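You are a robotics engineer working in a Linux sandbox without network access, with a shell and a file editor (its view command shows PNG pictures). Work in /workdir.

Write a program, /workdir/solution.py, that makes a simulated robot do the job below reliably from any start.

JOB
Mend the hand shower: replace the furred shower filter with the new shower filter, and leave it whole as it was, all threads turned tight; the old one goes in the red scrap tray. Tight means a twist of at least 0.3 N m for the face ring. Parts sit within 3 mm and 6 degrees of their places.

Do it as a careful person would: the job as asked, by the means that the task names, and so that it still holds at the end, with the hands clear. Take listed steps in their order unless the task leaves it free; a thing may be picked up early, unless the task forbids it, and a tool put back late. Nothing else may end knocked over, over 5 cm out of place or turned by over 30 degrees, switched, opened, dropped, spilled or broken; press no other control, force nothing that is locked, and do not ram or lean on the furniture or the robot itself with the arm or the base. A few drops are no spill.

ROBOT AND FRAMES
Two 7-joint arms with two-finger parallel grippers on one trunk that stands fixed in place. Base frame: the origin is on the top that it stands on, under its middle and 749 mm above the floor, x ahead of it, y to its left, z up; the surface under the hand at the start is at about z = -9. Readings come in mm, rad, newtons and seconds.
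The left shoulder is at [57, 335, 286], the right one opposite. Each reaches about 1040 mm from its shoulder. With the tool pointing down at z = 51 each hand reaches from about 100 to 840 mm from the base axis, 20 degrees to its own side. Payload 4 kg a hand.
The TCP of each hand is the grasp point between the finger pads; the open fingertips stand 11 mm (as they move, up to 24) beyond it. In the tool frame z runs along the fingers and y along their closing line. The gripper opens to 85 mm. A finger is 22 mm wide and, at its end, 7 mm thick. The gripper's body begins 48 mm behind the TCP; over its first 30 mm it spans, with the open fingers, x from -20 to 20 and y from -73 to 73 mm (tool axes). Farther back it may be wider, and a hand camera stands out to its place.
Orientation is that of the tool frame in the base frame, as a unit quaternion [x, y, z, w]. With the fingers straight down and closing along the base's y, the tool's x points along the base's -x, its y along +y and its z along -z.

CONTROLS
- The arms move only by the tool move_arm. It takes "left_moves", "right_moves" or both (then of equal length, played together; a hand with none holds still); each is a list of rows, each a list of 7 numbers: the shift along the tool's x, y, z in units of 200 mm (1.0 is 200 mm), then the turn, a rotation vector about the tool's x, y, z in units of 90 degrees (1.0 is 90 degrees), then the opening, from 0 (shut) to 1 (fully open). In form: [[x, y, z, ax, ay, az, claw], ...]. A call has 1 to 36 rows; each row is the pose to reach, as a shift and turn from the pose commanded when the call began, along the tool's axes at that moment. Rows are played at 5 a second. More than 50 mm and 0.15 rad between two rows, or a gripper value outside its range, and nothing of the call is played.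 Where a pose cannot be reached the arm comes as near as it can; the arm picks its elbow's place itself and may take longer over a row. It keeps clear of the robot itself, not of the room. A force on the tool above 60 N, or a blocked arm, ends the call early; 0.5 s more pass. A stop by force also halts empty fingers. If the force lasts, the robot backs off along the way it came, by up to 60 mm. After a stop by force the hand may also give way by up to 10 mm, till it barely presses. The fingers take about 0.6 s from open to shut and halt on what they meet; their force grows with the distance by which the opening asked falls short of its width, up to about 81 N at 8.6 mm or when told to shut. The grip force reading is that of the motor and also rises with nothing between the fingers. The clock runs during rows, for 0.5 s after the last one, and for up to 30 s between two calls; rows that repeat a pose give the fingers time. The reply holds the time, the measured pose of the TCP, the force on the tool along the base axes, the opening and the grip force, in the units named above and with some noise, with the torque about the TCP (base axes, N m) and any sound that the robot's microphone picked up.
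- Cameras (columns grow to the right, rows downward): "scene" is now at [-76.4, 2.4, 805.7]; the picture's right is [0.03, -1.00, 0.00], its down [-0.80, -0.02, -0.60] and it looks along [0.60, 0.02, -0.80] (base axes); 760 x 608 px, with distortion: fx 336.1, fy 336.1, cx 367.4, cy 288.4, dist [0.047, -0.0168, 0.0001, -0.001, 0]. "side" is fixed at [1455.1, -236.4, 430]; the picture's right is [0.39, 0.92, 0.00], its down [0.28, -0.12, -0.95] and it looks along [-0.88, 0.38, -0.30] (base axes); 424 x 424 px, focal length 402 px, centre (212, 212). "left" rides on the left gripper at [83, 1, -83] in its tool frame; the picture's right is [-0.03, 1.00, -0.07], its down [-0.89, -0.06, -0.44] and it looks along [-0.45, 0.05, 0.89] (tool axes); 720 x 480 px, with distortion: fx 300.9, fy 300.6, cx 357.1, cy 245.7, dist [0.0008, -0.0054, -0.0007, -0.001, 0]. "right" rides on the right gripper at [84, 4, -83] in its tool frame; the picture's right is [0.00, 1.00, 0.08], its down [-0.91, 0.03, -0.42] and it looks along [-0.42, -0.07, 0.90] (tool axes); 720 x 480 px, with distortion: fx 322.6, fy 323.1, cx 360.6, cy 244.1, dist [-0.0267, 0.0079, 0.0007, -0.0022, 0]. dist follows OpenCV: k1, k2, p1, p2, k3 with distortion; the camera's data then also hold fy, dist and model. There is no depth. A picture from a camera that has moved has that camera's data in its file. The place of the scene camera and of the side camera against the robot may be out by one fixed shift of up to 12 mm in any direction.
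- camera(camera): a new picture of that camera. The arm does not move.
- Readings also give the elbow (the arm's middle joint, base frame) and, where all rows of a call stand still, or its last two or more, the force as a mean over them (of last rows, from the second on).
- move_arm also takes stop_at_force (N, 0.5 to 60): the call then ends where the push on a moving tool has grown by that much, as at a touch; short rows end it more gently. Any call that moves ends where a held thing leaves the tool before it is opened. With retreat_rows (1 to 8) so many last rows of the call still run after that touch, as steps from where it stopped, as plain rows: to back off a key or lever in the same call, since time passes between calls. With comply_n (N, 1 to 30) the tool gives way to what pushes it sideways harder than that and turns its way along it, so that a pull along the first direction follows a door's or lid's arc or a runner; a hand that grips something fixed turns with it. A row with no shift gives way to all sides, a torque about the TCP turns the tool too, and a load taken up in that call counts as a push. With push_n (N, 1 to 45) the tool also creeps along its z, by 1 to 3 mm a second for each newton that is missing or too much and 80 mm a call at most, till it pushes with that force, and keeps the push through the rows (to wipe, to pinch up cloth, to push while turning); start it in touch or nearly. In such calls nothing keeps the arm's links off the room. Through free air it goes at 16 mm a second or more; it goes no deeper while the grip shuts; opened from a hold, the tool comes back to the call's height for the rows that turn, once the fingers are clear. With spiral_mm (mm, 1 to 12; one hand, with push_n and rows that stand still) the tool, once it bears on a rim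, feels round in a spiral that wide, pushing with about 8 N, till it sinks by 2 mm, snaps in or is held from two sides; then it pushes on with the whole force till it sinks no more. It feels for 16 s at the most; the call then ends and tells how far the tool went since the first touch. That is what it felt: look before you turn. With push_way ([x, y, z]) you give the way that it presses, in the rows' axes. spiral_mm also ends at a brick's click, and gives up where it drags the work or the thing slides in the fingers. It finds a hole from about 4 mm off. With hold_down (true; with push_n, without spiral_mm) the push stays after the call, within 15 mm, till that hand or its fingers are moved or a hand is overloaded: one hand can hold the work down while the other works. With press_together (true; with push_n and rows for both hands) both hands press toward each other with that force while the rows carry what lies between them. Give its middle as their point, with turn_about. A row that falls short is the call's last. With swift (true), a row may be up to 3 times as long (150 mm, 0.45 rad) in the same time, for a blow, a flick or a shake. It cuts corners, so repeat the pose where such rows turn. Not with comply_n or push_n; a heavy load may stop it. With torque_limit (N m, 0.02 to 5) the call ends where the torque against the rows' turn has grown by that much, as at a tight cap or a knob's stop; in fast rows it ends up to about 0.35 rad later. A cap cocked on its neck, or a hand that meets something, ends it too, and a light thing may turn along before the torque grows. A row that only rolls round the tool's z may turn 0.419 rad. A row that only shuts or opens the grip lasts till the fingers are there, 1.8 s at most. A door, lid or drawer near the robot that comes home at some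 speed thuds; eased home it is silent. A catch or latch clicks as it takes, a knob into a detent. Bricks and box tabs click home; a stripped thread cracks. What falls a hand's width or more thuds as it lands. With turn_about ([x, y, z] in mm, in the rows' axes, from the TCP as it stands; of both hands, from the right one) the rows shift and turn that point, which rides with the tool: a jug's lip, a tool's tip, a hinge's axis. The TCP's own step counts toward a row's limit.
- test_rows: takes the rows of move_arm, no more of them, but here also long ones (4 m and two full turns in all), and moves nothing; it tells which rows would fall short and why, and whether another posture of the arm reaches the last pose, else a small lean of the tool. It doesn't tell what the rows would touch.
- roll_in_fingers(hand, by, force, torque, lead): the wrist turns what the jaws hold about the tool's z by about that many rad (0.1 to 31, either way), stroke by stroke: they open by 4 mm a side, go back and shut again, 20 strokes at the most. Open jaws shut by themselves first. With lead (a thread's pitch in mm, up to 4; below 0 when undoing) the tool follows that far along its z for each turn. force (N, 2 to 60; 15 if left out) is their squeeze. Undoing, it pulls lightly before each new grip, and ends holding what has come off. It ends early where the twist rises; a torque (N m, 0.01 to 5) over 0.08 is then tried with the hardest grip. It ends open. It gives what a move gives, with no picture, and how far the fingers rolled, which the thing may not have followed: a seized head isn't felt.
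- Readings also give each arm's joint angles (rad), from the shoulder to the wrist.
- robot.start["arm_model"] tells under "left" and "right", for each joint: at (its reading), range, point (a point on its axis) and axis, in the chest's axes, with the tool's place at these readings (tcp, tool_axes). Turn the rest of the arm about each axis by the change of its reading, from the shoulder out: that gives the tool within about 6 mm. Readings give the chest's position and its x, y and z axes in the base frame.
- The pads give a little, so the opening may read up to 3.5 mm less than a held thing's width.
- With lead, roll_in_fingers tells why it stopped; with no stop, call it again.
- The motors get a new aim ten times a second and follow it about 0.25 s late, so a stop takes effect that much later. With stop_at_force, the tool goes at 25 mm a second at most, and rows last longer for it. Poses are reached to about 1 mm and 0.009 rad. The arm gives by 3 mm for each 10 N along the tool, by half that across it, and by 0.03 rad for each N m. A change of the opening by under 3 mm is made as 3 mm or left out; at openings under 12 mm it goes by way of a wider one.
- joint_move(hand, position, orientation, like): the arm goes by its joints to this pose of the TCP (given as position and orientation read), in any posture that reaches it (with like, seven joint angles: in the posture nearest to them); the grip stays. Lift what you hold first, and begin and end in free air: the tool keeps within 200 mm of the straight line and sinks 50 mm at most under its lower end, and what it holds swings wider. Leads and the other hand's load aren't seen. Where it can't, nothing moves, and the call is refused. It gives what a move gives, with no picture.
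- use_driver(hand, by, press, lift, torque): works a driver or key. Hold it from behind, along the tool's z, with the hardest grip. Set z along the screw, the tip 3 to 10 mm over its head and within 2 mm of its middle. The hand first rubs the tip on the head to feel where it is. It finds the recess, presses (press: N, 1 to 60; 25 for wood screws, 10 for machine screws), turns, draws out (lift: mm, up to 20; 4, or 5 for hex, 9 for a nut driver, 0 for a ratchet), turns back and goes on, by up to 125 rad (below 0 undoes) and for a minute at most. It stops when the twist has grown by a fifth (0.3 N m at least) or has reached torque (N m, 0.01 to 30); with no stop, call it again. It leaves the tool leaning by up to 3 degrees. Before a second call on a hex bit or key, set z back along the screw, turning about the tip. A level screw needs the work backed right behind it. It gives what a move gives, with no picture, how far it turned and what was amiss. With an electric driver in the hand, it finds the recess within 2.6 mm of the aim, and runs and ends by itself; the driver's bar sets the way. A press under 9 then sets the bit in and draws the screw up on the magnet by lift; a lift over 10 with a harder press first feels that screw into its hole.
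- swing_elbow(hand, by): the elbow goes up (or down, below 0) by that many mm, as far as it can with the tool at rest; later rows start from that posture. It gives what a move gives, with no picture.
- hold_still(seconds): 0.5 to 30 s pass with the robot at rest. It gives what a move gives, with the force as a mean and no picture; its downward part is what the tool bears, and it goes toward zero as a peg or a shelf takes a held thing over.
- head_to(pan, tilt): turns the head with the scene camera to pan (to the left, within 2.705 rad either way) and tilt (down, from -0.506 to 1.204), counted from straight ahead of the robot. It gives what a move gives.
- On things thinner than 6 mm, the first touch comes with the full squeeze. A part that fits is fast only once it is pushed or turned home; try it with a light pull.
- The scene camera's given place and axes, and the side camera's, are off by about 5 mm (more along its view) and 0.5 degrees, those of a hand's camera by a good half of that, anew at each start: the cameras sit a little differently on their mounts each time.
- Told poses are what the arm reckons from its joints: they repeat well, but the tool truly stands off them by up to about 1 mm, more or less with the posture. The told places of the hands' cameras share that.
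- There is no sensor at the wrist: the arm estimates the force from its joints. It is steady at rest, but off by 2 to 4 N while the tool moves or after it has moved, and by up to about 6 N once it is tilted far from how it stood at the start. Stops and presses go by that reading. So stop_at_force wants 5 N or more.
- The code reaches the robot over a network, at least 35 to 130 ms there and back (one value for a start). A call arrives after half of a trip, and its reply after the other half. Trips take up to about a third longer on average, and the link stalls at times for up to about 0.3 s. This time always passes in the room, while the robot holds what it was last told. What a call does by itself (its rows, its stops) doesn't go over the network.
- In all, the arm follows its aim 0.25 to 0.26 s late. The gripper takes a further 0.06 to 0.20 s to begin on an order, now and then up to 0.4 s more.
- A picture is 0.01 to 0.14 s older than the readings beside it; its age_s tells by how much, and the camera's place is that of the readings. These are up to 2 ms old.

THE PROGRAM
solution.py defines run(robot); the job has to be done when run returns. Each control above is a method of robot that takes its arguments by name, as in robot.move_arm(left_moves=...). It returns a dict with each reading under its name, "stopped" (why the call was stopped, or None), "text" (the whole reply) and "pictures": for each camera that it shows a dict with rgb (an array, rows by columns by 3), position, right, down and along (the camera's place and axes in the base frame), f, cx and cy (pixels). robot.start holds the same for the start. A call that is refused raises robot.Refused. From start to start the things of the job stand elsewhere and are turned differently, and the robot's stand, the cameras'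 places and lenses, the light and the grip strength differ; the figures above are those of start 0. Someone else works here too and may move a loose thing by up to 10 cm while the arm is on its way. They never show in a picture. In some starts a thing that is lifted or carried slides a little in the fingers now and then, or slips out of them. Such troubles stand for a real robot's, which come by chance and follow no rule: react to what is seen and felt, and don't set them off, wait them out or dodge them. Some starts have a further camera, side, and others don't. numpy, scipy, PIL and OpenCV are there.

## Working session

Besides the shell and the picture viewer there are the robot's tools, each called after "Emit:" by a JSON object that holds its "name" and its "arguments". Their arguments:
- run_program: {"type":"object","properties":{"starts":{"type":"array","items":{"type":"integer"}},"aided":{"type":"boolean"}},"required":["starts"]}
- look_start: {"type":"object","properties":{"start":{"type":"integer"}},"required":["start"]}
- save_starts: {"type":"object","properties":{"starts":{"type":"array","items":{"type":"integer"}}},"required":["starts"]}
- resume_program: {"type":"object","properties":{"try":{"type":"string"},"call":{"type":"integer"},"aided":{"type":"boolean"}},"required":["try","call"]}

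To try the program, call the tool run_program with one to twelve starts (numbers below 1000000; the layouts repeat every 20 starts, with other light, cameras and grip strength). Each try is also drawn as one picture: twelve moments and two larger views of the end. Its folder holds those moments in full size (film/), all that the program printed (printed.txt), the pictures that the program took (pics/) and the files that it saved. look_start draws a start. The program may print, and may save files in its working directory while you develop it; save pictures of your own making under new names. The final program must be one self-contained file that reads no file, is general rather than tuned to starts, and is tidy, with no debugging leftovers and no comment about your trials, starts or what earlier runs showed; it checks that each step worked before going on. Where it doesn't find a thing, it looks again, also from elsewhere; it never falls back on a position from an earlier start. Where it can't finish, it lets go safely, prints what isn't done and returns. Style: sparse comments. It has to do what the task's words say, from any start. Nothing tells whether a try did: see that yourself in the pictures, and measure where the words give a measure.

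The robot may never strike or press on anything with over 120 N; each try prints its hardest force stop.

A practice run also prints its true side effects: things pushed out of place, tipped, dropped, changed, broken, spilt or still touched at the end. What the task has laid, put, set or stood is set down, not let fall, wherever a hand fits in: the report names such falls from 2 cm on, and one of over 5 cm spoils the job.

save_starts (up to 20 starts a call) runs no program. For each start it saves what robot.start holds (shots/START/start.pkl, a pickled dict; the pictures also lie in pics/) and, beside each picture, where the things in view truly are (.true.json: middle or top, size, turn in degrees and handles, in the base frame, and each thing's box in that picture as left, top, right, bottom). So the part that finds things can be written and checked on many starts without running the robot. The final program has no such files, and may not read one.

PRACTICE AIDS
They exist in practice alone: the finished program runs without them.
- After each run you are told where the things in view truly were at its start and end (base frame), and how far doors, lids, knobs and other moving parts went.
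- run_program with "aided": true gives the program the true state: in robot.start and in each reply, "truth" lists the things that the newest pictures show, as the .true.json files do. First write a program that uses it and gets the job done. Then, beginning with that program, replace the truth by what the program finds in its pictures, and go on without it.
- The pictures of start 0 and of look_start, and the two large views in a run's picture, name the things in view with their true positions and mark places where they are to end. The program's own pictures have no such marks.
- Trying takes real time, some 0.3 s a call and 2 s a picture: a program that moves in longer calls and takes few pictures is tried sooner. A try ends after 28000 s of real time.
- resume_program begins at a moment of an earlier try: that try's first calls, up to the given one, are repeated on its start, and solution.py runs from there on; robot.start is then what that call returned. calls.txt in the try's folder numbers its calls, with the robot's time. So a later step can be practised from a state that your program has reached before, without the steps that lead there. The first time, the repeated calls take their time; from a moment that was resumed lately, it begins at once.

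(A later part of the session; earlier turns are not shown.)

View /workdir/runs/012_start1/film.png

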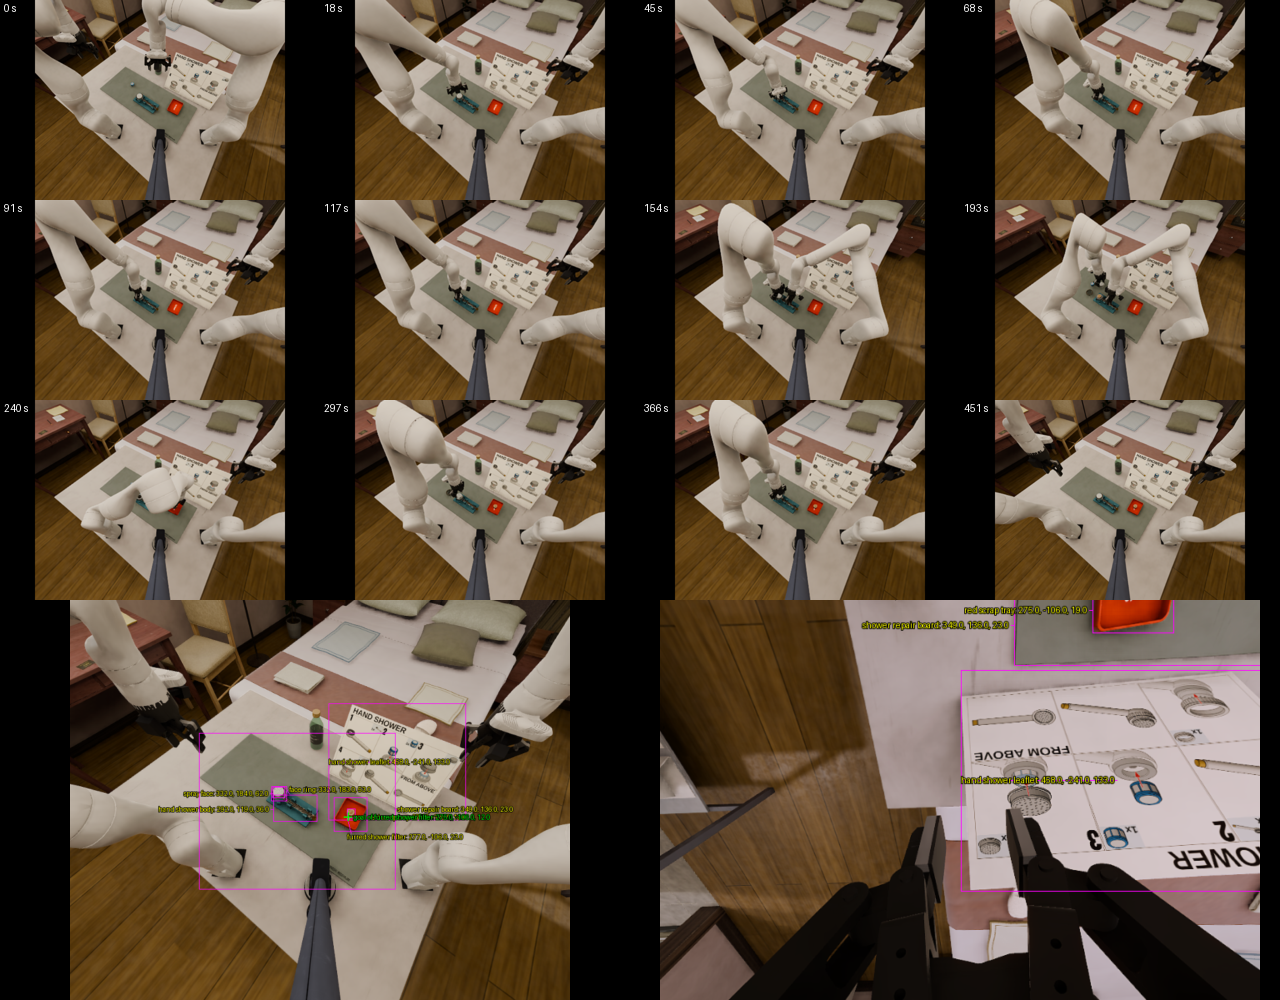

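```bash
cd /workdir && cat src/a_vision.py
```

```text
"""Replace the hand shower's filter: one hand works, the other holds the handle in its cradle."""
from dataclasses import dataclass
from itertools import product

import cv2
import numpy as np
from scipy.optimize import least_squares
from scipy.spatial import cKDTree
from scipy.spatial.transform import Rotation

PI = np.pi
UP = np.array([0.0, 0.0, 1.0])

# The shower's shape in mm at scale 1. Heights count from the top of the board.
FACE_TOP, RING_TOP, FILTER_TOP, NECK_TOP = 60.8, 52.3, 55.4, 44.2
HANDLE_Z, PLATE_TOP, TRAY_RIM = 24.5, 11.3, 24.0
HANDLE_WIDTH, HANDLE_GRIP = 21.0, 95.0
PLATE_BACK, PLATE_FRONT, PLATE_SIDE, HANDLE_END = 43.0, 157.0, 41.5, 176.0
DOT_STEP = 5.8
DOTS = np.array([[k * DOT_STEP * np.cos(a), k * DOT_STEP * np.sin(a), 0.0]
                 for k in (1, 2, 3) for a in np.arange(6 * k) * PI / (3 * k)])
RING_EDGES, FILTER_EDGES, SOCKET_EDGES = (21.9, 27.6), (10.75, 14.0), (14.7, 24.2)


def unit(angle):
    return np.array([np.cos(angle), np.sin(angle), 0.0])


def heading(v):
    return float(np.arctan2(v[1], v[0]))


def wrap(angle, period=2 * PI):
    return (angle + period / 2) % period - period / 2


def turn(vector):
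    return Rotation.from_rotvec(vector).as_matrix()


def at(point, z):
    return np.array([point[0], point[1], z], float)


def apart(a, b):
    return float(np.hypot(a[0] - b[0], a[1] - b[1]))


def disc(radius):
    return cv2.getStructuringElement(cv2.MORPH_ELLIPSE, (2 * int(round(radius)) + 1,) * 2)


def blur(image, sigma):
    return cv2.GaussianBlur(image, (0, 0), sigma)


class View:
    """A picture with its camera; mount is a correction (shift, turn) in the camera's axes."""

    def __init__(self, picture, mount=None):
        self.picture = picture
        self.rgb = picture["rgb"]
        self.origin = np.array(picture["position"], float)
        self.axes = np.column_stack([picture[k] for k in ("right", "down", "along")])
        if mount is not None:
            self.origin = self.origin + self.axes @ mount[:3]
            self.axes = self.axes @ turn(mount[3:])
        self.focal = np.array([picture["f"], picture.get("fy", picture["f"])], float)
        self.centre = np.array([picture["cx"], picture["cy"]], float)
        self.dist = np.array(picture.get("dist", np.zeros(5)), float)

    def distort(self, q):
        k1, k2, p1, p2, k3 = self.dist
        x, y = q[..., 0], q[..., 1]
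        r = np.minimum(x * x + y * y, 3.0)
        g = 1 + r * (k1 + r * (k2 + r * k3))
        return np.stack([x * g + 2 * p1 * x * y + p2 * (r + 2 * x * x),
                         y * g + p1 * (r + 2 * y * y) + 2 * p2 * x * y], -1)

    def project(self, points):
        c = (np.asarray(points) - self.origin) @ self.axes
        q = np.clip(c[..., :2] / np.maximum(c[..., 2:], 1e-3), -3, 3)
        return self.centre + self.focal * self.distort(q)

    def on_plane(self, pixels, z):
        seen = (np.asarray(pixels, float) - self.centre) / self.focal
        q = seen
        for _ in range(8):
            q = q + seen - self.distort(q)
        rays = np.concatenate([q, np.ones_like(q[..., :1])], -1) @ self.axes.T
        return self.origin + rays * (z - self.origin[2]) / np.minimum(rays[..., 2:], -1e-3)

    def sample(self, points):
        """The colours at a 2-D array of points, and which of them lie in the picture."""
        m = self.project(points).astype(np.float32)
        h, w = self.rgb.shape[:2]
        valid = (m[..., 0] > 1) & (m[..., 0] < w - 2) & (m[..., 1] > 1) & (m[..., 1] < h - 2)
        rgb = cv2.remap(self.rgb.astype(np.float32), m[..., 0], m[..., 1], cv2.INTER_CUBIC,
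                        borderMode=cv2.BORDER_REPLICATE)
        return np.maximum(rgb, 0), valid

    def mm_per_pixel(self, point):
        return float(np.linalg.norm(point - self.origin) / self.focal[0])


class Plan:
    """A view laid flat on the level plane through centre."""

    def __init__(self, view, centre, half, step):
        self.step = step
        self.corner = np.array(centre, float) - [half, half, 0]
        cells = np.arange(int(2 * half / step) + 1)
        self.points = self.point(np.stack(np.meshgrid(cells, cells), -1))
        self.rgb, self.valid = view.sample(self.points)
        self.log = np.log(self.rgb + 12)

    def point(self, cell):
        cell = np.asarray(cell, float) * self.step
        return self.corner + np.concatenate([cell, np.zeros_like(cell[..., :1])], -1)

    def tint(self, weights):
        """A colour contrast, counted from that of the plain surroundings."""
        t = blur(self.log @ np.array(weights, np.float32), 1.0)
        return np.where(self.valid, t - np.median(t[self.valid]), 0) if self.valid.any() else 0 * t

    def blueness(self):
        return self.tint([-1, 0.3, 0.7])

    def redness(self):
        return self.tint([1, -1, 0])

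    def boxes(self, mask, gap):
        """Middle, length, width, heading and filled share of the rectangle round each blob."""
        mask = cv2.morphologyEx(mask.astype(np.uint8), cv2.MORPH_CLOSE, disc(gap / self.step))
        for outline in cv2.findContours(mask, cv2.RETR_EXTERNAL, cv2.CHAIN_APPROX_NONE)[0]:
            middle, (a, b), angle = cv2.minAreaRect(outline)
            if min(a, b) > 3:
                yield (self.point(middle), max(a, b) * self.step, min(a, b) * self.step,
                       np.radians(angle + (90 if b > a else 0)), cv2.contourArea(outline) / (a * b))


def find_cradle(view, near, half):
    """The middle of the shower's head and the heading of its handle; near lies on the board."""
    plan = Plan(view, near + PLATE_TOP * UP, half, max(0.7, half / 350))
    blue, found = plan.blueness(), []
    for level, gap in product((0.15, 0.25, 0.35, 0.5), (3, 18)):
        for middle, length, width, angle, filled in plan.boxes(blue > level, gap):
            if 165 < length < 250 and 65 < width < 115 and filled > 0.35:
                misfit = abs(np.log(length / (PLATE_BACK + PLATE_FRONT))) + abs(np.log(width / (2 * PLATE_SIDE)))
                found.append((misfit, middle, length, angle))
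    if not found:
        return None
    _, middle, length, angle = min(found, key=lambda f: f[0])
    offset = length * (0.5 - PLATE_BACK / (PLATE_BACK + PLATE_FRONT))
    ends = [(at(middle - offset * unit(a), near[2] + FACE_TOP), wrap(a)) for a in (angle, angle + PI)]
    return max(ends, key=lambda end: view.sample((end[0] + DOTS)[None])[0][..., 0].mean())


def find_tray(view, near, half):
    """The middle of the red tray's rim and the heading of its long side."""
    plan = Plan(view, near + 0.75 * TRAY_RIM * UP, half, max(0.7, half / 350))
    red, found = np.minimum(plan.redness(), 2 * plan.tint([1, -2, 1]) + 0.5), []
    for level in (0.5, 0.8):
        for middle, length, width, angle, filled in plan.boxes(red > level, 4):
            if 80 < length < 150 and 62 < width < 125 and filled > 0.7:
                found.append((filled, middle, angle))
    return max(found, key=lambda f: f[0])[1:] if found else None


def dark_spots(view, near, half):
    """Pixels of the small dark spots on a light ground round a point."""
    size = 1 / view.mm_per_pixel(near)
    grey = blur(view.rgb.astype(np.float32).mean(2), max(0.6, 0.3 * size))
    ground = cv2.morphologyEx(grey, cv2.MORPH_CLOSE, disc(max(3, 2.3 * size)))
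    depth = (ground - grey) / (ground + 10)
    peaks = (depth > 0.13) & (depth == cv2.dilate(depth, disc(max(2, 1.6 * size)))) & (ground > 45)
    k = max(2, int(round(1.6 * size)))
    rows, cols = np.nonzero(peaks[k:-k, k:-k])
    pixels = np.column_stack([cols, rows]) + k
    pixels = pixels[np.linalg.norm(view.on_plane(pixels, near[2]) - near, axis=1) < half + 25]
    offsets = np.stack(np.meshgrid(*[np.arange(-k, k + 1)] * 2), -1)
    spots = []
    for x, y in pixels:
        weight = np.maximum(depth[y - k:y + k + 1, x - k:x + k + 1] - 0.35 * depth[y, x], 0)
        if weight[1:-1, 1:-1].sum() > 0.8 * weight.sum():
            spots.append([x, y] + np.tensordot(weight, offsets, 2) / weight.sum())
    return np.array(spots).reshape(-1, 2)


@dataclass
class Sight:
    """Where a round part's top is, its heading and its axis."""
    top: np.ndarray
    yaw: float = 0.0
    axis: np.ndarray = None
    score: float = 1.0
    model: np.ndarray = None
    pixels: np.ndarray = None

    @property
    def tilt(self):
        return 0.0 if self.axis is None else float(np.arccos(np.clip(self.axis[2], -1, 1)))


def find_face(view, near, half, scale):
    """The pose of the spray face from the pattern of its nozzles."""
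    spots = dark_spots(view, near, half)
    if len(spots) < 22:
        return None
    flat = view.on_plane(spots, near[2])[:, :2]
    tree = cKDTree(flat)
    crowd = tree.query(flat, 20)[0][:, -1]
    middle = flat[crowd.argmin()]
    size = np.median(tree.query(flat[tree.query(middle, 20)[1]], 3)[0][:, 1:]) / (1.02 * DOT_STEP)
    if not 0.6 < size < 1.6:
        return None
    for _ in range(5):
        middle = flat[tree.query_ball_point(middle, 4 * DOT_STEP * size)].mean(0)
    shifts = np.stack(np.meshgrid(*[np.arange(-5, 5.1, 1.0)] * 2), -1).reshape(-1, 1, 2) + middle
    best = (np.inf, None, None, None)
    for yaw in np.arange(-PI / 6, PI / 6, PI / 45):
        for k in (0.96 * size, size, 1.04 * size):
            placed = shifts + k * (DOTS @ turn(yaw * UP).T)[:, :2]
            cost = np.minimum(tree.query(placed)[0], 2.0).sum(1)
            if cost.min() < best[0]:
                best = (cost.min(), placed[cost.argmin()], yaw, k)
    _, placed, yaw, size = best
    top = view.origin + (at(placed.mean(0), near[2]) - view.origin) * scale / size
    pose = np.array([*top, 0, 0, yaw])
    gap, index = tree.query(placed)
    good = gap < 2.0
    for _ in range(3):
        if good.sum() < 18:
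            return None
        model, pixels = DOTS[good], spots[index[good]]
        pose = least_squares(lambda p: (view.project(p[:3] + scale * model @ turn(p[3:]).T) - pixels).ravel(),
                             pose, loss="soft_l1", f_scale=0.4, x_scale=[1, 1, 1, 0.05, 0.05, 0.05]).x
        gap, index = cKDTree(spots).query(view.project(pose[:3] + scale * DOTS @ turn(pose[3:]).T))
        good = gap < max(0.8, 0.5 / view.mm_per_pixel(near))
    if good.sum() < 26:
        return None
    axes = turn(pose[3:])
    return Sight(pose[:3], heading(axes[:, 0]), axes[:, 2], good.mean(), DOTS[good], spots[index[good]])


def edge_field(plan):
    """Edge directions as doubled angles; every clear edge counts about the same."""
    image = blur(np.sqrt(plan.rgb + 4), 1.2)
    g = cv2.Sobel(image, cv2.CV_32F, 1, 0) + 1j * cv2.Sobel(image, cv2.CV_32F, 0, 1)
    power = (abs(g) ** 2).sum(2)
    floor = 4 * np.median(power[plan.valid]) + 0.3
    return np.where(plan.valid, (g * g).sum(2) / (power + floor), 0)


def circle_scores(plan, radii):
    """For each cell, how well circles of these radii round it follow the edges."""
    reach = int(max(radii) / plan.step) + 4
    x, y = np.meshgrid(*[np.arange(-reach, reach + 1)] * 2)
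    weight = 0
    for radius in radii:
        band = np.exp(-0.5 * ((np.hypot(x, y) - radius / plan.step) / 0.8) ** 2)
        weight = weight + band / band.sum() / len(radii)
    kernel, field = weight * np.exp(2j * np.arctan2(y, x)), edge_field(plan)
    return sum(cv2.filter2D(np.float32(part(field)), -1, np.float32(part(kernel)), borderType=cv2.BORDER_CONSTANT)
               for part in (np.real, np.imag))


def find_circles(view, near, half, radii, allowed=None):
    """The best place, at the height of near, for level circles round one middle."""
    plan = Plan(view, near, half + max(radii) + 3, max(0.25, 0.7 * view.mm_per_pixel(near)))
    if plan.valid.mean() < 0.1:
        return Sight(near, score=0.0)
    scores = circle_scores(plan, radii)
    inside = np.linalg.norm(plan.points - near, axis=2) <= half
    if allowed is not None:
        inside &= allowed(plan.points)
    y, x = np.unravel_index(np.where(inside, scores, -1).argmax(), scores.shape)
    if not inside[y, x]:
        return Sight(near, score=0.0)
    cell = [c + np.clip(0.5 * (a - d) / min(a - 2 * b + d, -1e-6), -1, 1)
            for c, (a, b, d) in ((x, scores[y, x - 1:x + 2]), (y, scores[y - 1:y + 2, x]))]
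    return Sight(plan.point(cell), score=float(scores[y, x]))


def round_samples(view, top, radii):
    angles = np.arange(48) * PI / 24
    rim = np.stack([np.cos(angles), np.sin(angles), 0 * angles], -1)
    return angles, view.sample(top + np.asarray(radii)[:, None, None] * rim)[0]


def cross_heading(view, top, scale):
    """The heading of the dark cross on the filter's top."""
    angles, rgb = round_samples(view, top, np.linspace(4, 9, 8) * scale)
    return float(np.angle(-rgb.mean((0, 2)) @ np.exp(4j * angles)) / 4)
```

```bash
cd /workdir && cat src/b_arm.py
```

```text
DOWN = np.diag([-1.0, 1.0, -1.0])
WRIST_LENGTH, ARM_SPAN, ROLL_RANGE = 310.0, 705.0, 2.75
TRAVEL_Z = 340.0


class Failed(Exception):
    pass


def tip_length(opening):
    """How far the fingertips stand beyond the TCP."""
    return float(np.sqrt(57.15 ** 2 - (opening / 2 - 5.8) ** 2) - 32.8)


def attitude(yaw, lean=(0, 0, 0)):
    return turn(lean) @ turn(yaw * UP) @ DOWN


class Arm:
    """One arm. Its tool points down, is turned by yaw about the vertical and then leant."""

    def __init__(self, robot, hand, readings):
        self.robot, self.hand, self.readings = robot, hand, readings
        self.side = 1 if hand == "left" else -1
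        self.shoulder = np.array([57.0, 335.0 * self.side, 286.0])
        self.rest = np.array([300.0, 380.0 * self.side, TRAVEL_Z + 20])
        self.asked = min(self.opening, 85.0)
        self.mount = None

    def read(self, name):
        return np.array(self.readings[f"{self.hand}_{name}"], float)

    @property
    def position(self):
        return self.read("position")

    @property
    def axes(self):
        return Rotation.from_quat(self.read("orientation")).as_matrix()

    @property
    def opening(self):
        return float(self.read("opening"))

    @property
    def roll(self):
        return float(self.read("joint angles")[6])

    @property
    def lean(self):
        along = self.axes[:, 2]
        axis = np.cross(-UP, along)
        size = np.linalg.norm(axis)
        return axis * np.arctan2(size, -along[2]) / max(size, 1e-9)

    @property
    def yaw(self):
        return heading((turn(-self.lean) @ self.axes @ DOWN)[:, 0])

    def roll_at(self, point, spin):
        """About where the last joint stands at that point, after a turn by spin."""
        swing = wrap(heading(point - self.shoulder) - heading(self.position - self.shoulder))
        return self.roll + self.side * (swing - spin)

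    def spin_to(self, point, yaw, period=2 * PI):
        """The least turn to yaw, or a whole period from it, that the last joint allows."""
        spins = wrap(yaw - self.yaw, period) + period * np.arange(-6, 7)
        return min(spins, key=lambda s: abs(s) + 30 * max(0.0, abs(self.roll_at(point, s)) - ROLL_RANGE))

    def lean_to_reach(self, point):
        out = unit(heading(point - self.shoulder))
        for angle in np.arange(0, 0.76, 0.05):
            lean = angle * np.cross(out, UP)
            if np.linalg.norm(point + WRIST_LENGTH * turn(lean) @ UP - self.shoulder) < ARM_SPAN:
                return lean
        raise Failed(f"the {self.hand} hand cannot reach {np.round(point)}")

    def play(self, poses, **limits):
        """Play poses given as (shift in mm, turn in rad) in the tool's axes; tell why it stopped."""
        rows = [[*map(float, np.divide(shift, 200)), *map(float, np.divide(rotation, PI / 2)), self.asked / 85]
                for shift, rotation in poses]
        self.readings.update(self.robot.move_arm(**{f"{self.hand}_moves": rows}, **limits))
        return self.readings["stopped"]

    def line(self, point, spin=0.0, lean=None, step=40.0, **limits):
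        """Go straight to a point while turning by spin; tell why it stopped, if it did."""
        point = np.asarray(point, float)
        lean = self.lean if lean is None else np.asarray(lean, float)
        while True:
            start, axes, yaw, leant = self.position, self.axes, self.yaw, self.lean
            count = max(1, int(np.ceil(max(np.linalg.norm(point - start) / step,
                                           (abs(spin) + np.linalg.norm(lean - leant)) / 0.14))))
            shares = np.arange(1, count + 1)[:20] / count
            poses = [(axes.T @ (point - start) * k,
                      Rotation.from_matrix(axes.T @ attitude(yaw + k * spin, leant + k * (lean - leant))).as_rotvec())
                     for k in shares]
            stopped = self.play(poses + poses[-1:], **limits)
            if stopped:
                return stopped
            lag = wrap(yaw + shares[-1] * spin - self.yaw)
            if np.linalg.norm(start + shares[-1] * (point - start) - self.position) > 8 or abs(lag) > 0.15:
                raise Failed(f"the {self.hand} hand fell short of {np.round(point)}")
            if shares[-1] == 1:
                return None
            spin = spin * (1 - shares[-1]) + lag

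    def go(self, point, yaw=None, lean=(0, 0, 0), step=40.0, spin=None):
        """Move through free air."""
        point = np.asarray(point, float)
        if spin is None:
            spin = self.spin_to(point, self.yaw, 0.3) if yaw is None else self.spin_to(point, yaw)
        stopped = self.line(point, spin, lean, step)
        if stopped:
            raise Failed(f"the {self.hand} hand was stopped on its way: {stopped}")

    def settle(self, point, yaw, lean=(0, 0, 0)):
        """Take out what the last move left over."""
        for _ in range(4):
            askew = abs(wrap(yaw - self.yaw)) > 0.01 or np.linalg.norm(self.lean - lean) > 0.005
            if np.linalg.norm(point - self.position) < 0.3 and not askew:
                return
            self.go(point, lean=lean, step=5, spin=wrap(yaw - self.yaw))

    def feel(self, point, force=7.0, step=2.0):
        """Creep to a point; tell whether the tool met something on the way."""
        return bool(self.line(point, step=step, stop_at_force=force))

    def screw(self, angle, lead, pace, **limits):
        """Turn clockwise about the tool's axis, following a thread."""
        count = int(np.ceil(abs(angle) / pace))
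        steps = angle * np.arange(1, count + 1) / count
        return self.play([(a * lead / (2 * PI) * UP, a * UP) for a in steps], **limits)

    def fingers(self, opening):
        self.asked = float(np.clip(opening, 0, 85))
        self.play([(0 * UP, 0 * UP)] * 3)

    def grips(self):
        return self.opening > self.asked + 1.5 and self.read("gripper_force") > 6

    def twist(self):
        """The torque about the vertical, at rest."""
        values = []
        for _ in range(2):
            self.readings.update(self.robot.hold_still(seconds=0.5))
            values.append(self.read("wrist_torque")[2])
        return float(np.mean(values))

    def rise(self, z, step=40.0):
        if self.position[2] < z - 1:
            self.go(at(self.position, z), lean=self.lean, step=step, spin=0.0)

    def park(self):
        self.rise(TRAVEL_Z)
        self.go(self.rest)

    def look(self):
        return View(self.robot.camera(camera=self.hand)["pictures"][self.hand], self.mount)
```

```bash
cd /workdir && cat src/c_job.py; cat dev/log.py; cat dev/build.sh; ls runs
```

```text
LEAD = 1.7
FINAL_TWIST = 0.9


@dataclass
class Part:
    """A round part: where it is gripped, how high its top sits in the shower and where it was last seen."""
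    name: str
    width: float
    height: float
    depth: float
    seat: float
    period: float
    top: np.ndarray = None

    @property
    def hold(self):
        """The TCP's height over the top when the part is gripped."""
        return tip_length(self.width) - self.depth


class Job:
    def __init__(self, robot):
        self.robot = robot
        readings = dict(robot.start)
        self.arms = [Arm(robot, hand, readings) for hand in ("left", "right")]
        self.worker, self.helper = self.arms
        self.board, self.scale = 0.0, 1.0
        self.head = self.along = self.tray = None
        self.held = self.in_hand = None
        self.handle_held = False

    def level(self, height):
        return self.board + height * self.scale

    def beside_head(self, ahead, left, z):
        return at(self.head + ahead * unit(self.along) + left * unit(self.along + PI / 2), z)

    def from_cradle(self, points):
        """The level distance from the cradle and the shower on it."""
        ahead, left = ((points - self.head) @ unit(self.along + a) for a in (0, PI / 2))
        s = self.scale
        return np.hypot(np.maximum(np.maximum(-PLATE_BACK * s - ahead, ahead - HANDLE_END * s), 0),
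                        np.maximum(abs(left) - PLATE_SIDE * s, 0))

    def scene_views(self):
        for aim in (None, (0.0, 1.0), (0.6, 1.0), (-0.6, 1.0)):
            if aim:
                self.robot.head_to(pan=aim[0], tilt=aim[1])
            yield View(self.robot.camera(camera="scene")["pictures"]["scene"])

    def survey(self):
        for arm in self.arms:
            arm.park()
        middle, cradle = np.array([480.0, 0.0, 0.0]), None
        for view in self.scene_views():
            cradle = cradle or find_cradle(view, middle, 520)
            self.tray = self.tray or find_tray(view, middle, 520)
            if cradle and self.tray:
                break
        else:
            raise Failed("the shower or the scrap tray is not in sight")
        self.head, self.along = cradle
        if abs(np.sin(self.along)) > 0.45:
            order = sorted(self.arms, key=lambda arm: arm.side * np.sin(self.along))
        else:
            order = sorted(self.arms, key=lambda arm: apart(arm.shoulder, self.tray[0]))
        self.worker, self.helper = order

    def measure(self):
        """Find the head exactly, and with it how the worker's camera sits on its mount."""
        arm, shots = self.worker, []

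        def shoot(half):
            view = arm.look()
            sight = find_face(view, self.head, half, self.scale)
            if sight:
                shots.append((view.picture, sight))
                self.calibrate(shots)
            return sight

        arm.go(at(self.head, TRAVEL_Z), self.along)
        for ahead, left, z in ((40, 0, 190), (0, 0, 160), (40, 40, 160), (40, -40, 160)):
            arm.go(self.beside_head(ahead, left, z), self.along)
            if shoot(60):
                break
        else:
            raise Failed("the spray face is not in sight")
        arm.go(self.head + 65 * UP, self.along)
        shoot(20)
        over = self.head + 40 * UP
        for roll in np.sign(arm.roll) * np.array([2.0, 0.65, -0.65, -2.0]):
            arm.go(over, spin=arm.side * (arm.roll - roll))
            shoot(15)
        if len(shots) < 4:
            raise Failed("the spray face could not be measured")
        arm.fingers(15)
        arm.settle(self.head + 36 * UP, arm.yaw)
        if not arm.feel(self.head + 12 * UP, 6, 1.5):
            raise Failed("the spray face was not felt where it was seen")
        self.calibrate(shots, arm.position[2] - tip_length(15))
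        arm.rise(self.head[2] + 40)
        self.board = self.head[2] - FACE_TOP * self.scale
        cradle = find_cradle(View(shots[0][0], arm.mount), self.beside_head(55, 0, self.board), 170)
        if cradle and abs(wrap(cradle[1] - self.along)) < 0.1:
            self.along = cradle[1]
        if abs(wrap(self.face_yaw - self.along, PI / 3)) < 0.05:
            self.along += wrap(self.face_yaw - self.along, PI / 3)
        s = self.scale
        self.ring = Part("face ring", 55.6 * s, 16.3 * s, 12.0, self.level(RING_TOP), 0.3)
        self.face = Part("spray face", 43.2 * s, 16.6 * s, 10.0, self.level(FACE_TOP), PI / 3)
        self.old = Part("furred filter", 28.4 * s, 21.1 * s, 8.5, self.level(FILTER_TOP), 0.3)
        self.new = Part("new filter", 28.4 * s, 21.1 * s, 8.5, self.level(FILTER_TOP), PI / 2)
        for part in (self.ring, self.face, self.old):
            part.top = at(self.head, part.seat)

    def calibrate(self, shots, touched=None):
        def misfit(p):
            errors = [p[:3] / 3, p[3:6] / 0.005, [(p[10] - 1) / 0.04]]
            if touched is not None:
                errors.append([(p[8] - touched) / 0.05])
            for picture, sight in shots:
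                yaw = sight.yaw + wrap(p[9] - sight.yaw, PI / 3)
                dots = p[6:9] + p[10] * sight.model @ turn(yaw * UP).T
                errors.append((View(picture, p[:6]).project(dots) - sight.pixels).ravel() / 0.7)
            return np.concatenate(errors)

        first = shots[0][1]
        p = least_squares(misfit, [0, 0, 0, 0, 0, 0, *first.top, first.yaw, 1], x_scale="jac").x
        self.worker.mount, self.head, self.face_yaw, self.scale = p[:6], p[6:9], p[9], p[10]

    def see(self, part, view, near, half):
        """Look for a part whose top is about level, at the height of near."""
        if part is self.face:
            return find_face(view, near, half, self.scale)
        radii = np.array(RING_EDGES if part is self.ring else FILTER_EDGES) * self.scale
        sight = find_circles(view, near, half, radii)
        if part is self.ring:
            return sight if sight.score > 0.42 else None
        red, _, blue = round_samples(view, sight.top, [radii.mean()])[1].mean((0, 1))
        if sight.score < 0.35 or (blue > 1.15 * red) != (part is self.new):
            return None
        sight.yaw = cross_heading(view, sight.top, self.scale)
        return sight

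    def overviews(self):
        arm = self.worker
        arm.rise(self.board + 130)
        for ahead, left in ((-90, 20), (-200, 30), (30, 30), (-90, -50), (-90, 110)):
            arm.go(self.beside_head(ahead, left, self.board + 230), self.along)
            yield arm.look()

    def search(self, part):
        for view in self.overviews():
            sight = self.see(part, view, at(self.worker.position, self.board + part.height), 260)
            if sight:
                part.top = sight.top
                return
        raise Failed(f"the {part.name} is not in sight")

    def free_spot(self):
        """A bare place on the board with room for the fingers round it."""
        spots = np.array([self.beside_head(ahead, left, self.board)
                          for ahead in range(-210, -80, 5) for left in range(-60, 121, 5)])
        for view in self.overviews():
            plan = Plan(view, self.beside_head(-140, 30, self.board), 220, 1.0)
            smooth = blur(plan.log, 1.5)
            slope = np.hypot(cv2.Sobel(smooth, -1, 1, 0), cv2.Sobel(smooth, -1, 0, 1)).max(2) / 8
            room = cv2.distanceTransform(np.uint8((slope < 0.03) & plan.valid), cv2.DIST_L2, 5)
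            x, y = np.round(spots - plan.corner)[:, :2].astype(int).T
            clear = np.minimum(room[y, x], self.from_cradle(spots))
            merit = np.minimum(clear, 62) - 0.1 * np.linalg.norm(spots - self.head, axis=1)
            if clear[merit.argmax()] > 45:
                return spots[merit.argmax()]
        raise Failed("there is no free place on the board")

    def pick(self, part, yaw=None):
        """Shut the fingers on a part where it is now."""
        arm = self.worker
        for _ in range(6):
            if part.top is None:
                self.search(part)
            arm.rise(self.level(FACE_TOP) + 40)
            arm.asked = part.width + 16
            arm.go(at(part.top, self.level(FACE_TOP) + 40), self.along if yaw is None else yaw)
            sight = self.see(part, arm.look(), part.top, 45)
            if not sight:
                part.top = None
                continue
            part.top = sight.top
            grip_yaw = yaw
            if yaw is None:
                grip_yaw = self.along + (0 if part is self.ring else wrap(sight.yaw - self.along, part.period))
            goal = part.top + part.hold * UP
            arm.go(at(goal, arm.position[2]), grip_yaw)
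            arm.go(goal + (part.depth + 8) * UP, grip_yaw)
            if arm.feel(goal, 8, 4):
                continue
            sight = self.see(part, arm.look(), part.top, 6)
            if not sight:
                continue
            part.top = sight.top
            arm.settle(part.top + part.hold * UP, grip_yaw)
            arm.fingers(part.width - 5)
            if arm.grips() and abs(arm.opening - part.width) < 2.5:
                sight = self.see(part, arm.look(), part.top, 6)
                if sight and apart(sight.top, arm.position) < 2:
                    self.held, self.in_hand = part, arm.axes.T @ (sight.top - arm.position)
                    return
            arm.fingers(part.width + 16)
        raise Failed(f"the {part.name} could not be gripped")

    def carry(self, point, yaw):
        arm, part = self.worker, self.held
        z = self.level(FACE_TOP) + 7 + part.height + part.hold
        arm.rise(z, 15)
        arm.go(at(point, z), yaw, step=25)

    def let_go(self):
        arm, part = self.worker, self.held
        arm.fingers(part.width + 12)
        part.top = arm.position + arm.axes @ self.in_hand
        self.held = None

    def set_down(self, spot):
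        arm, part = self.worker, self.held
        self.carry(spot, self.along)
        goal = at(spot, self.board + part.height + part.hold)
        arm.go(goal + 25 * UP, self.along, step=20)
        arm.feel(goal - 4 * UP, 6, 3)
        self.let_go()
        part.top[2] = self.board + part.height
        arm.rise(self.level(FACE_TOP) + 40)

    def grip_ring(self, roll, raised, squeeze):
        """Take hold of the ring on the head, with the last joint wound to roll."""
        arm, ring = self.worker, self.ring
        goal = at(self.head, ring.seat + raised + ring.hold)
        arm.fingers(ring.width + 14)
        arm.go(at(goal, max(arm.position[2], goal[2])), spin=arm.side * (arm.roll - roll))
        sight = self.see(self.face, arm.look(), self.head, 10)
        if not sight:
            raise Failed("the spray face is not on the head")
        self.head = at(sight.top, self.head[2])
        goal = at(self.head, goal[2])
        if arm.position[2] > goal[2] + 5 and arm.feel(goal, 8, 4):
            raise Failed("the fingers do not get down beside the face ring")
        arm.settle(goal, arm.yaw)
        free = arm.twist()
        arm.fingers(ring.width - squeeze)
        if not arm.grips() or abs(arm.opening - ring.width) > 3:
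            raise Failed("the face ring could not be gripped")
        return free

    def unscrew(self, strokes):
        arm = self.worker
        for stroke in range(strokes):
            self.grip_ring(arm.side * 1.55, min(stroke * LEAD / 2, 3), 7)
            if arm.screw(-3.1, LEAD, 0.2, torque_limit=2.5):
                raise Failed("the face ring does not turn")
        arm.fingers(self.ring.width + 14)
        arm.rise(self.head[2] + 40)

    def hold_handle(self):
        arm, s = self.helper, self.scale
        self.worker.park()
        point = self.beside_head(HANDLE_GRIP * s, 0, self.level(HANDLE_Z))
        toward = np.sign((arm.shoulder - self.worker.shoulder) @ unit(self.along + PI / 2))
        lean, yaw = -0.4 * toward * unit(self.along), self.along + PI
        back = turn(lean) @ UP
        goal = point + (tip_length(HANDLE_WIDTH) - 3) * back
        arm.asked = HANDLE_WIDTH * s + 11
        arm.go(at(self.head, TRAVEL_Z), yaw)
        arm.go(goal + 120 * back, yaw, lean)
        self.handle_held = True
        arm.go(goal + 25 * back, yaw, lean)
        arm.settle(goal + 25 * back, yaw, lean)
        arm.feel(goal, 8, 4)
        arm.fingers(HANDLE_WIDTH * s - 6)
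        if not arm.grips() or abs(arm.opening - HANDLE_WIDTH * s) > 3:
            raise Failed("the handle could not be gripped")
        self.worker.go(self.beside_head(-90, 0, TRAVEL_Z), self.along)

    def release_handle(self):
        arm = self.helper
        arm.fingers(HANDLE_WIDTH * self.scale + 11)
        back = -arm.axes[:, 2]
        arm.go(arm.position + 130 * back, lean=arm.lean, spin=0.0)
        self.handle_held = False
        arm.go(at(arm.position + 0.25 * (arm.rest - arm.position), TRAVEL_Z), lean=arm.lean)
        arm.park()

    def draw_off(self, part):
        arm = self.worker
        self.pick(part, self.along)
        return not arm.feel(arm.position + 18 * UP, 20, 3)

    def take_apart(self):
        self.unscrew(5)
        self.hold_handle()
        self.ring.top = at(self.head, self.ring.seat + 3.2)
        for part in (self.ring, self.face):
            spot = self.free_spot()
            self.worker.go(self.beside_head(-60, 0, self.level(FACE_TOP) + 45), self.along)
            if not self.draw_off(part):
                raise Failed(f"the {part.name} does not come off")
            self.set_down(spot)

    def scrap(self):
        arm, part = self.worker, self.old
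        if not self.draw_off(part):
            raise Failed(f"the {part.name} does not come out")
        self.carry(self.beside_head(-70, 0, 0), self.along)
        self.release_handle()
        reach = part.hold + part.height
        for z in (75, 45):
            middle = at(self.tray[0], self.board + z)
            lean = arm.lean_to_reach(middle + reach * UP)
            back = turn(lean) @ UP
            arm.go(middle + reach * back, lean=lean, step=25)
            if z == 75:
                self.tray = find_tray(arm.look(), at(middle, self.board), 170) or self.tray
        arm.feel(at(middle, self.board) + reach * back, 6, 3)
        self.let_go()
        arm.go(arm.position + 40 * back + 50 * UP, lean=lean)
        arm.look()

    def fit(self, part):
        arm = self.worker
        arm.go(self.head + 45 * UP, self.along)
        if part is self.new:
            arm.go(self.head + 25 * UP, self.along)
            sight = find_circles(arm.look(), at(self.head, self.level(NECK_TOP)), 10, np.array(SOCKET_EDGES) * self.scale)
            self.head = at(sight.top, self.head[2])
        self.pick(part)
        self.carry(self.head, self.along)
        sight = self.see(part, arm.look(), arm.position + arm.axes @ self.in_hand, 8)
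        offset = arm.position - sight.top
        goal = at(self.head, part.seat) + offset
        arm.settle(goal + (24 if part is self.ring else 15) * UP, self.along)
        arm.feel(goal - 4 * UP, 8, 2)
        print("gap", part.name, arm.position - goal)
        self.let_go()
        arm.go(self.head + 35 * UP, self.along)
        sight = self.see(part, arm.look(), at(self.head, part.seat), 8)

    def tighten(self):
        arm = self.worker
        for stroke in range(9):
            self.grip_ring(-arm.side * 1.55, max(3 - stroke * LEAD / 2, 0.5), 3.5)
            arm.play([(0.6 * UP, 0 * UP)])
            if arm.screw(3.1, LEAD, 0.14, torque_limit=0.45):
                break
        else:
            raise Failed("the face ring does not take its thread")
        free = self.grip_ring(0.0, 0, 8)
        for _ in range(60):
            arm.screw(0.012, LEAD, 0.012)
            if arm.twist() - free > FINAL_TWIST:
                break
        else:
            raise Failed("the face ring does not get tight")
        arm.fingers(self.ring.width + 14)
        arm.rise(self.head[2] + 40)
        view = arm.look()
        self.see(self.face, view, self.head, 8)
        self.see(self.ring, view, at(self.head, self.ring.seat), 8)


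def run(robot):
    job = Job(robot)
    try:
        job.survey()
        job.measure()
        job.take_apart()
        job.scrap()
        for part in (job.new, job.face, job.ring):
            job.fit(part)
        job.tighten()
        job.worker.park()
    except Failed as trouble:
        print("Not done:", trouble)


# ---- development logging (not part of the final program)
import functools as _ft, traceback as _tb
_LOG = open('log.txt', 'w'); _ST = {'n': 0, 'truth': {}, 'depth': 0}
def _w(*a): print('  ' * _ST['depth'], *a, file=_LOG, flush=True)
def _f(x):
    if isinstance(x, Sight): return f"S({np.round(x.top,1).tolist()} yaw {np.degrees(x.yaw):.1f} tilt {np.degrees(x.tilt):.1f} sc {x.score:.2f})"
    if isinstance(x, Part): return x.name
    if isinstance(x, View): return 'view'
    if isinstance(x, np.ndarray): return str(np.round(x, 1).tolist()) if x.size < 8 else 'array'
    if isinstance(x, float): return f"{x:.2f}"
    if isinstance(x, tuple): return '(' + ', '.join(map(_f, x)) + ')'
    if isinstance(x, list): return f'list{len(x)}'
    return str(x)
class _Robot:
    def __init__(s, robot): s._r = robot; s.start = robot.start; s.Refused = robot.Refused
    def __getattr__(s, name):
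        fn = getattr(s._r, name)
        def call(**kw):
            r = fn(**kw); _ST['n'] += 1
            if name == 'camera':
                p = r['pictures'][kw['camera']]
                _w(f"#{_ST['n']} camera {kw['camera']} {_f(p['position'])}")
            elif 'clock' in r:
                h = _ST['h'] = 'left' if 'left_moves' in kw else 'right' if 'right_moves' in kw else _ST.get('h', 'left')
                e = Rotation.from_matrix(Rotation.from_quat(r[h + '_orientation']).as_matrix() @ DOWN).as_euler('ZYX', degrees=True)
                x = [l[:110] for l in r['text'].split('\n') if not l.startswith(('left_', 'right_', 'left j', 'right j', 'chest', 'head', 'clock'))]
                _w(f"#{_ST['n']} {name[:4]} {h[0]} t{r['clock']} {r[h+'_position']} {_f(e)} F{r[h+'_ft_force']} Tz{r[h+'_wrist_torque'][2]} op{r[h+'_opening']} gf{r[h+'_gripper_force']} q7 {r[h+'_joint angles'][6]}", *x)
            for o in r.get('truth', []):
                if 'centre' in o:
                    v = np.array(o['centre'] + [o['yaw'], o['tilt']]); old = _ST['truth'].get(o['name'])
                    if old is None or abs(v - old).max() > (0.5 if name == 'camera' else 1.5):
                        _ST['truth'][o['name']] = v; _w('      T', o['name'], v.astype(int).tolist())
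            return {k: v for k, v in r.items() if k != 'truth'}
        return call
def _trace(name, fn):
    @_ft.wraps(fn)
    def g(self, *a, **k):
        quiet = name in ('see', 'calibrate')
        if not quiet: _w('>', name, *map(_f, a))
        _ST['depth'] += 1
        try: r = fn(self, *a, **k)
        except Exception as e:
            _w('!', name, type(e).__name__, str(e)[:150]); raise
        finally: _ST['depth'] -= 1
        if name == 'calibrate': _w('= calibrate', np.round(self.worker.mount, 4).tolist(), _f(self.head), _f(np.degrees(self.face_yaw)), round(self.scale, 4))
        elif quiet: _w('=', name, *map(_f, a), '->', _f(r))
        elif r is not None: _w('<', name, _f(r))
        return r
    return g
import inspect as _in
for _n, _fn in list(vars(Job).items()):
    if _in.isfunction(_fn) and not _in.isgeneratorfunction(_fn) and _n not in ('__init__', 'level', 'beside_head', 'from_cradle', 'room_at', 'on_head', 'ground_at'):
        setattr(Job, _n, _trace(_n, _fn))
_run = run
def run(robot):
    try: _run(_Robot(robot))
    except Exception: print(_tb.format_exc()[-900:])
#!/bin/bash
cd /workdir; cat src/a_vision.py src/b_arm.py src/c_job.py "$@" > solution.py; python3 -c "import ast;ast.parse(open('solution.py').read())"
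002_start0
003_start0
004_start0
005_start0
006_start0
007_start0
008_start0
009_start0
010_start0
012_start0
012_start1
```

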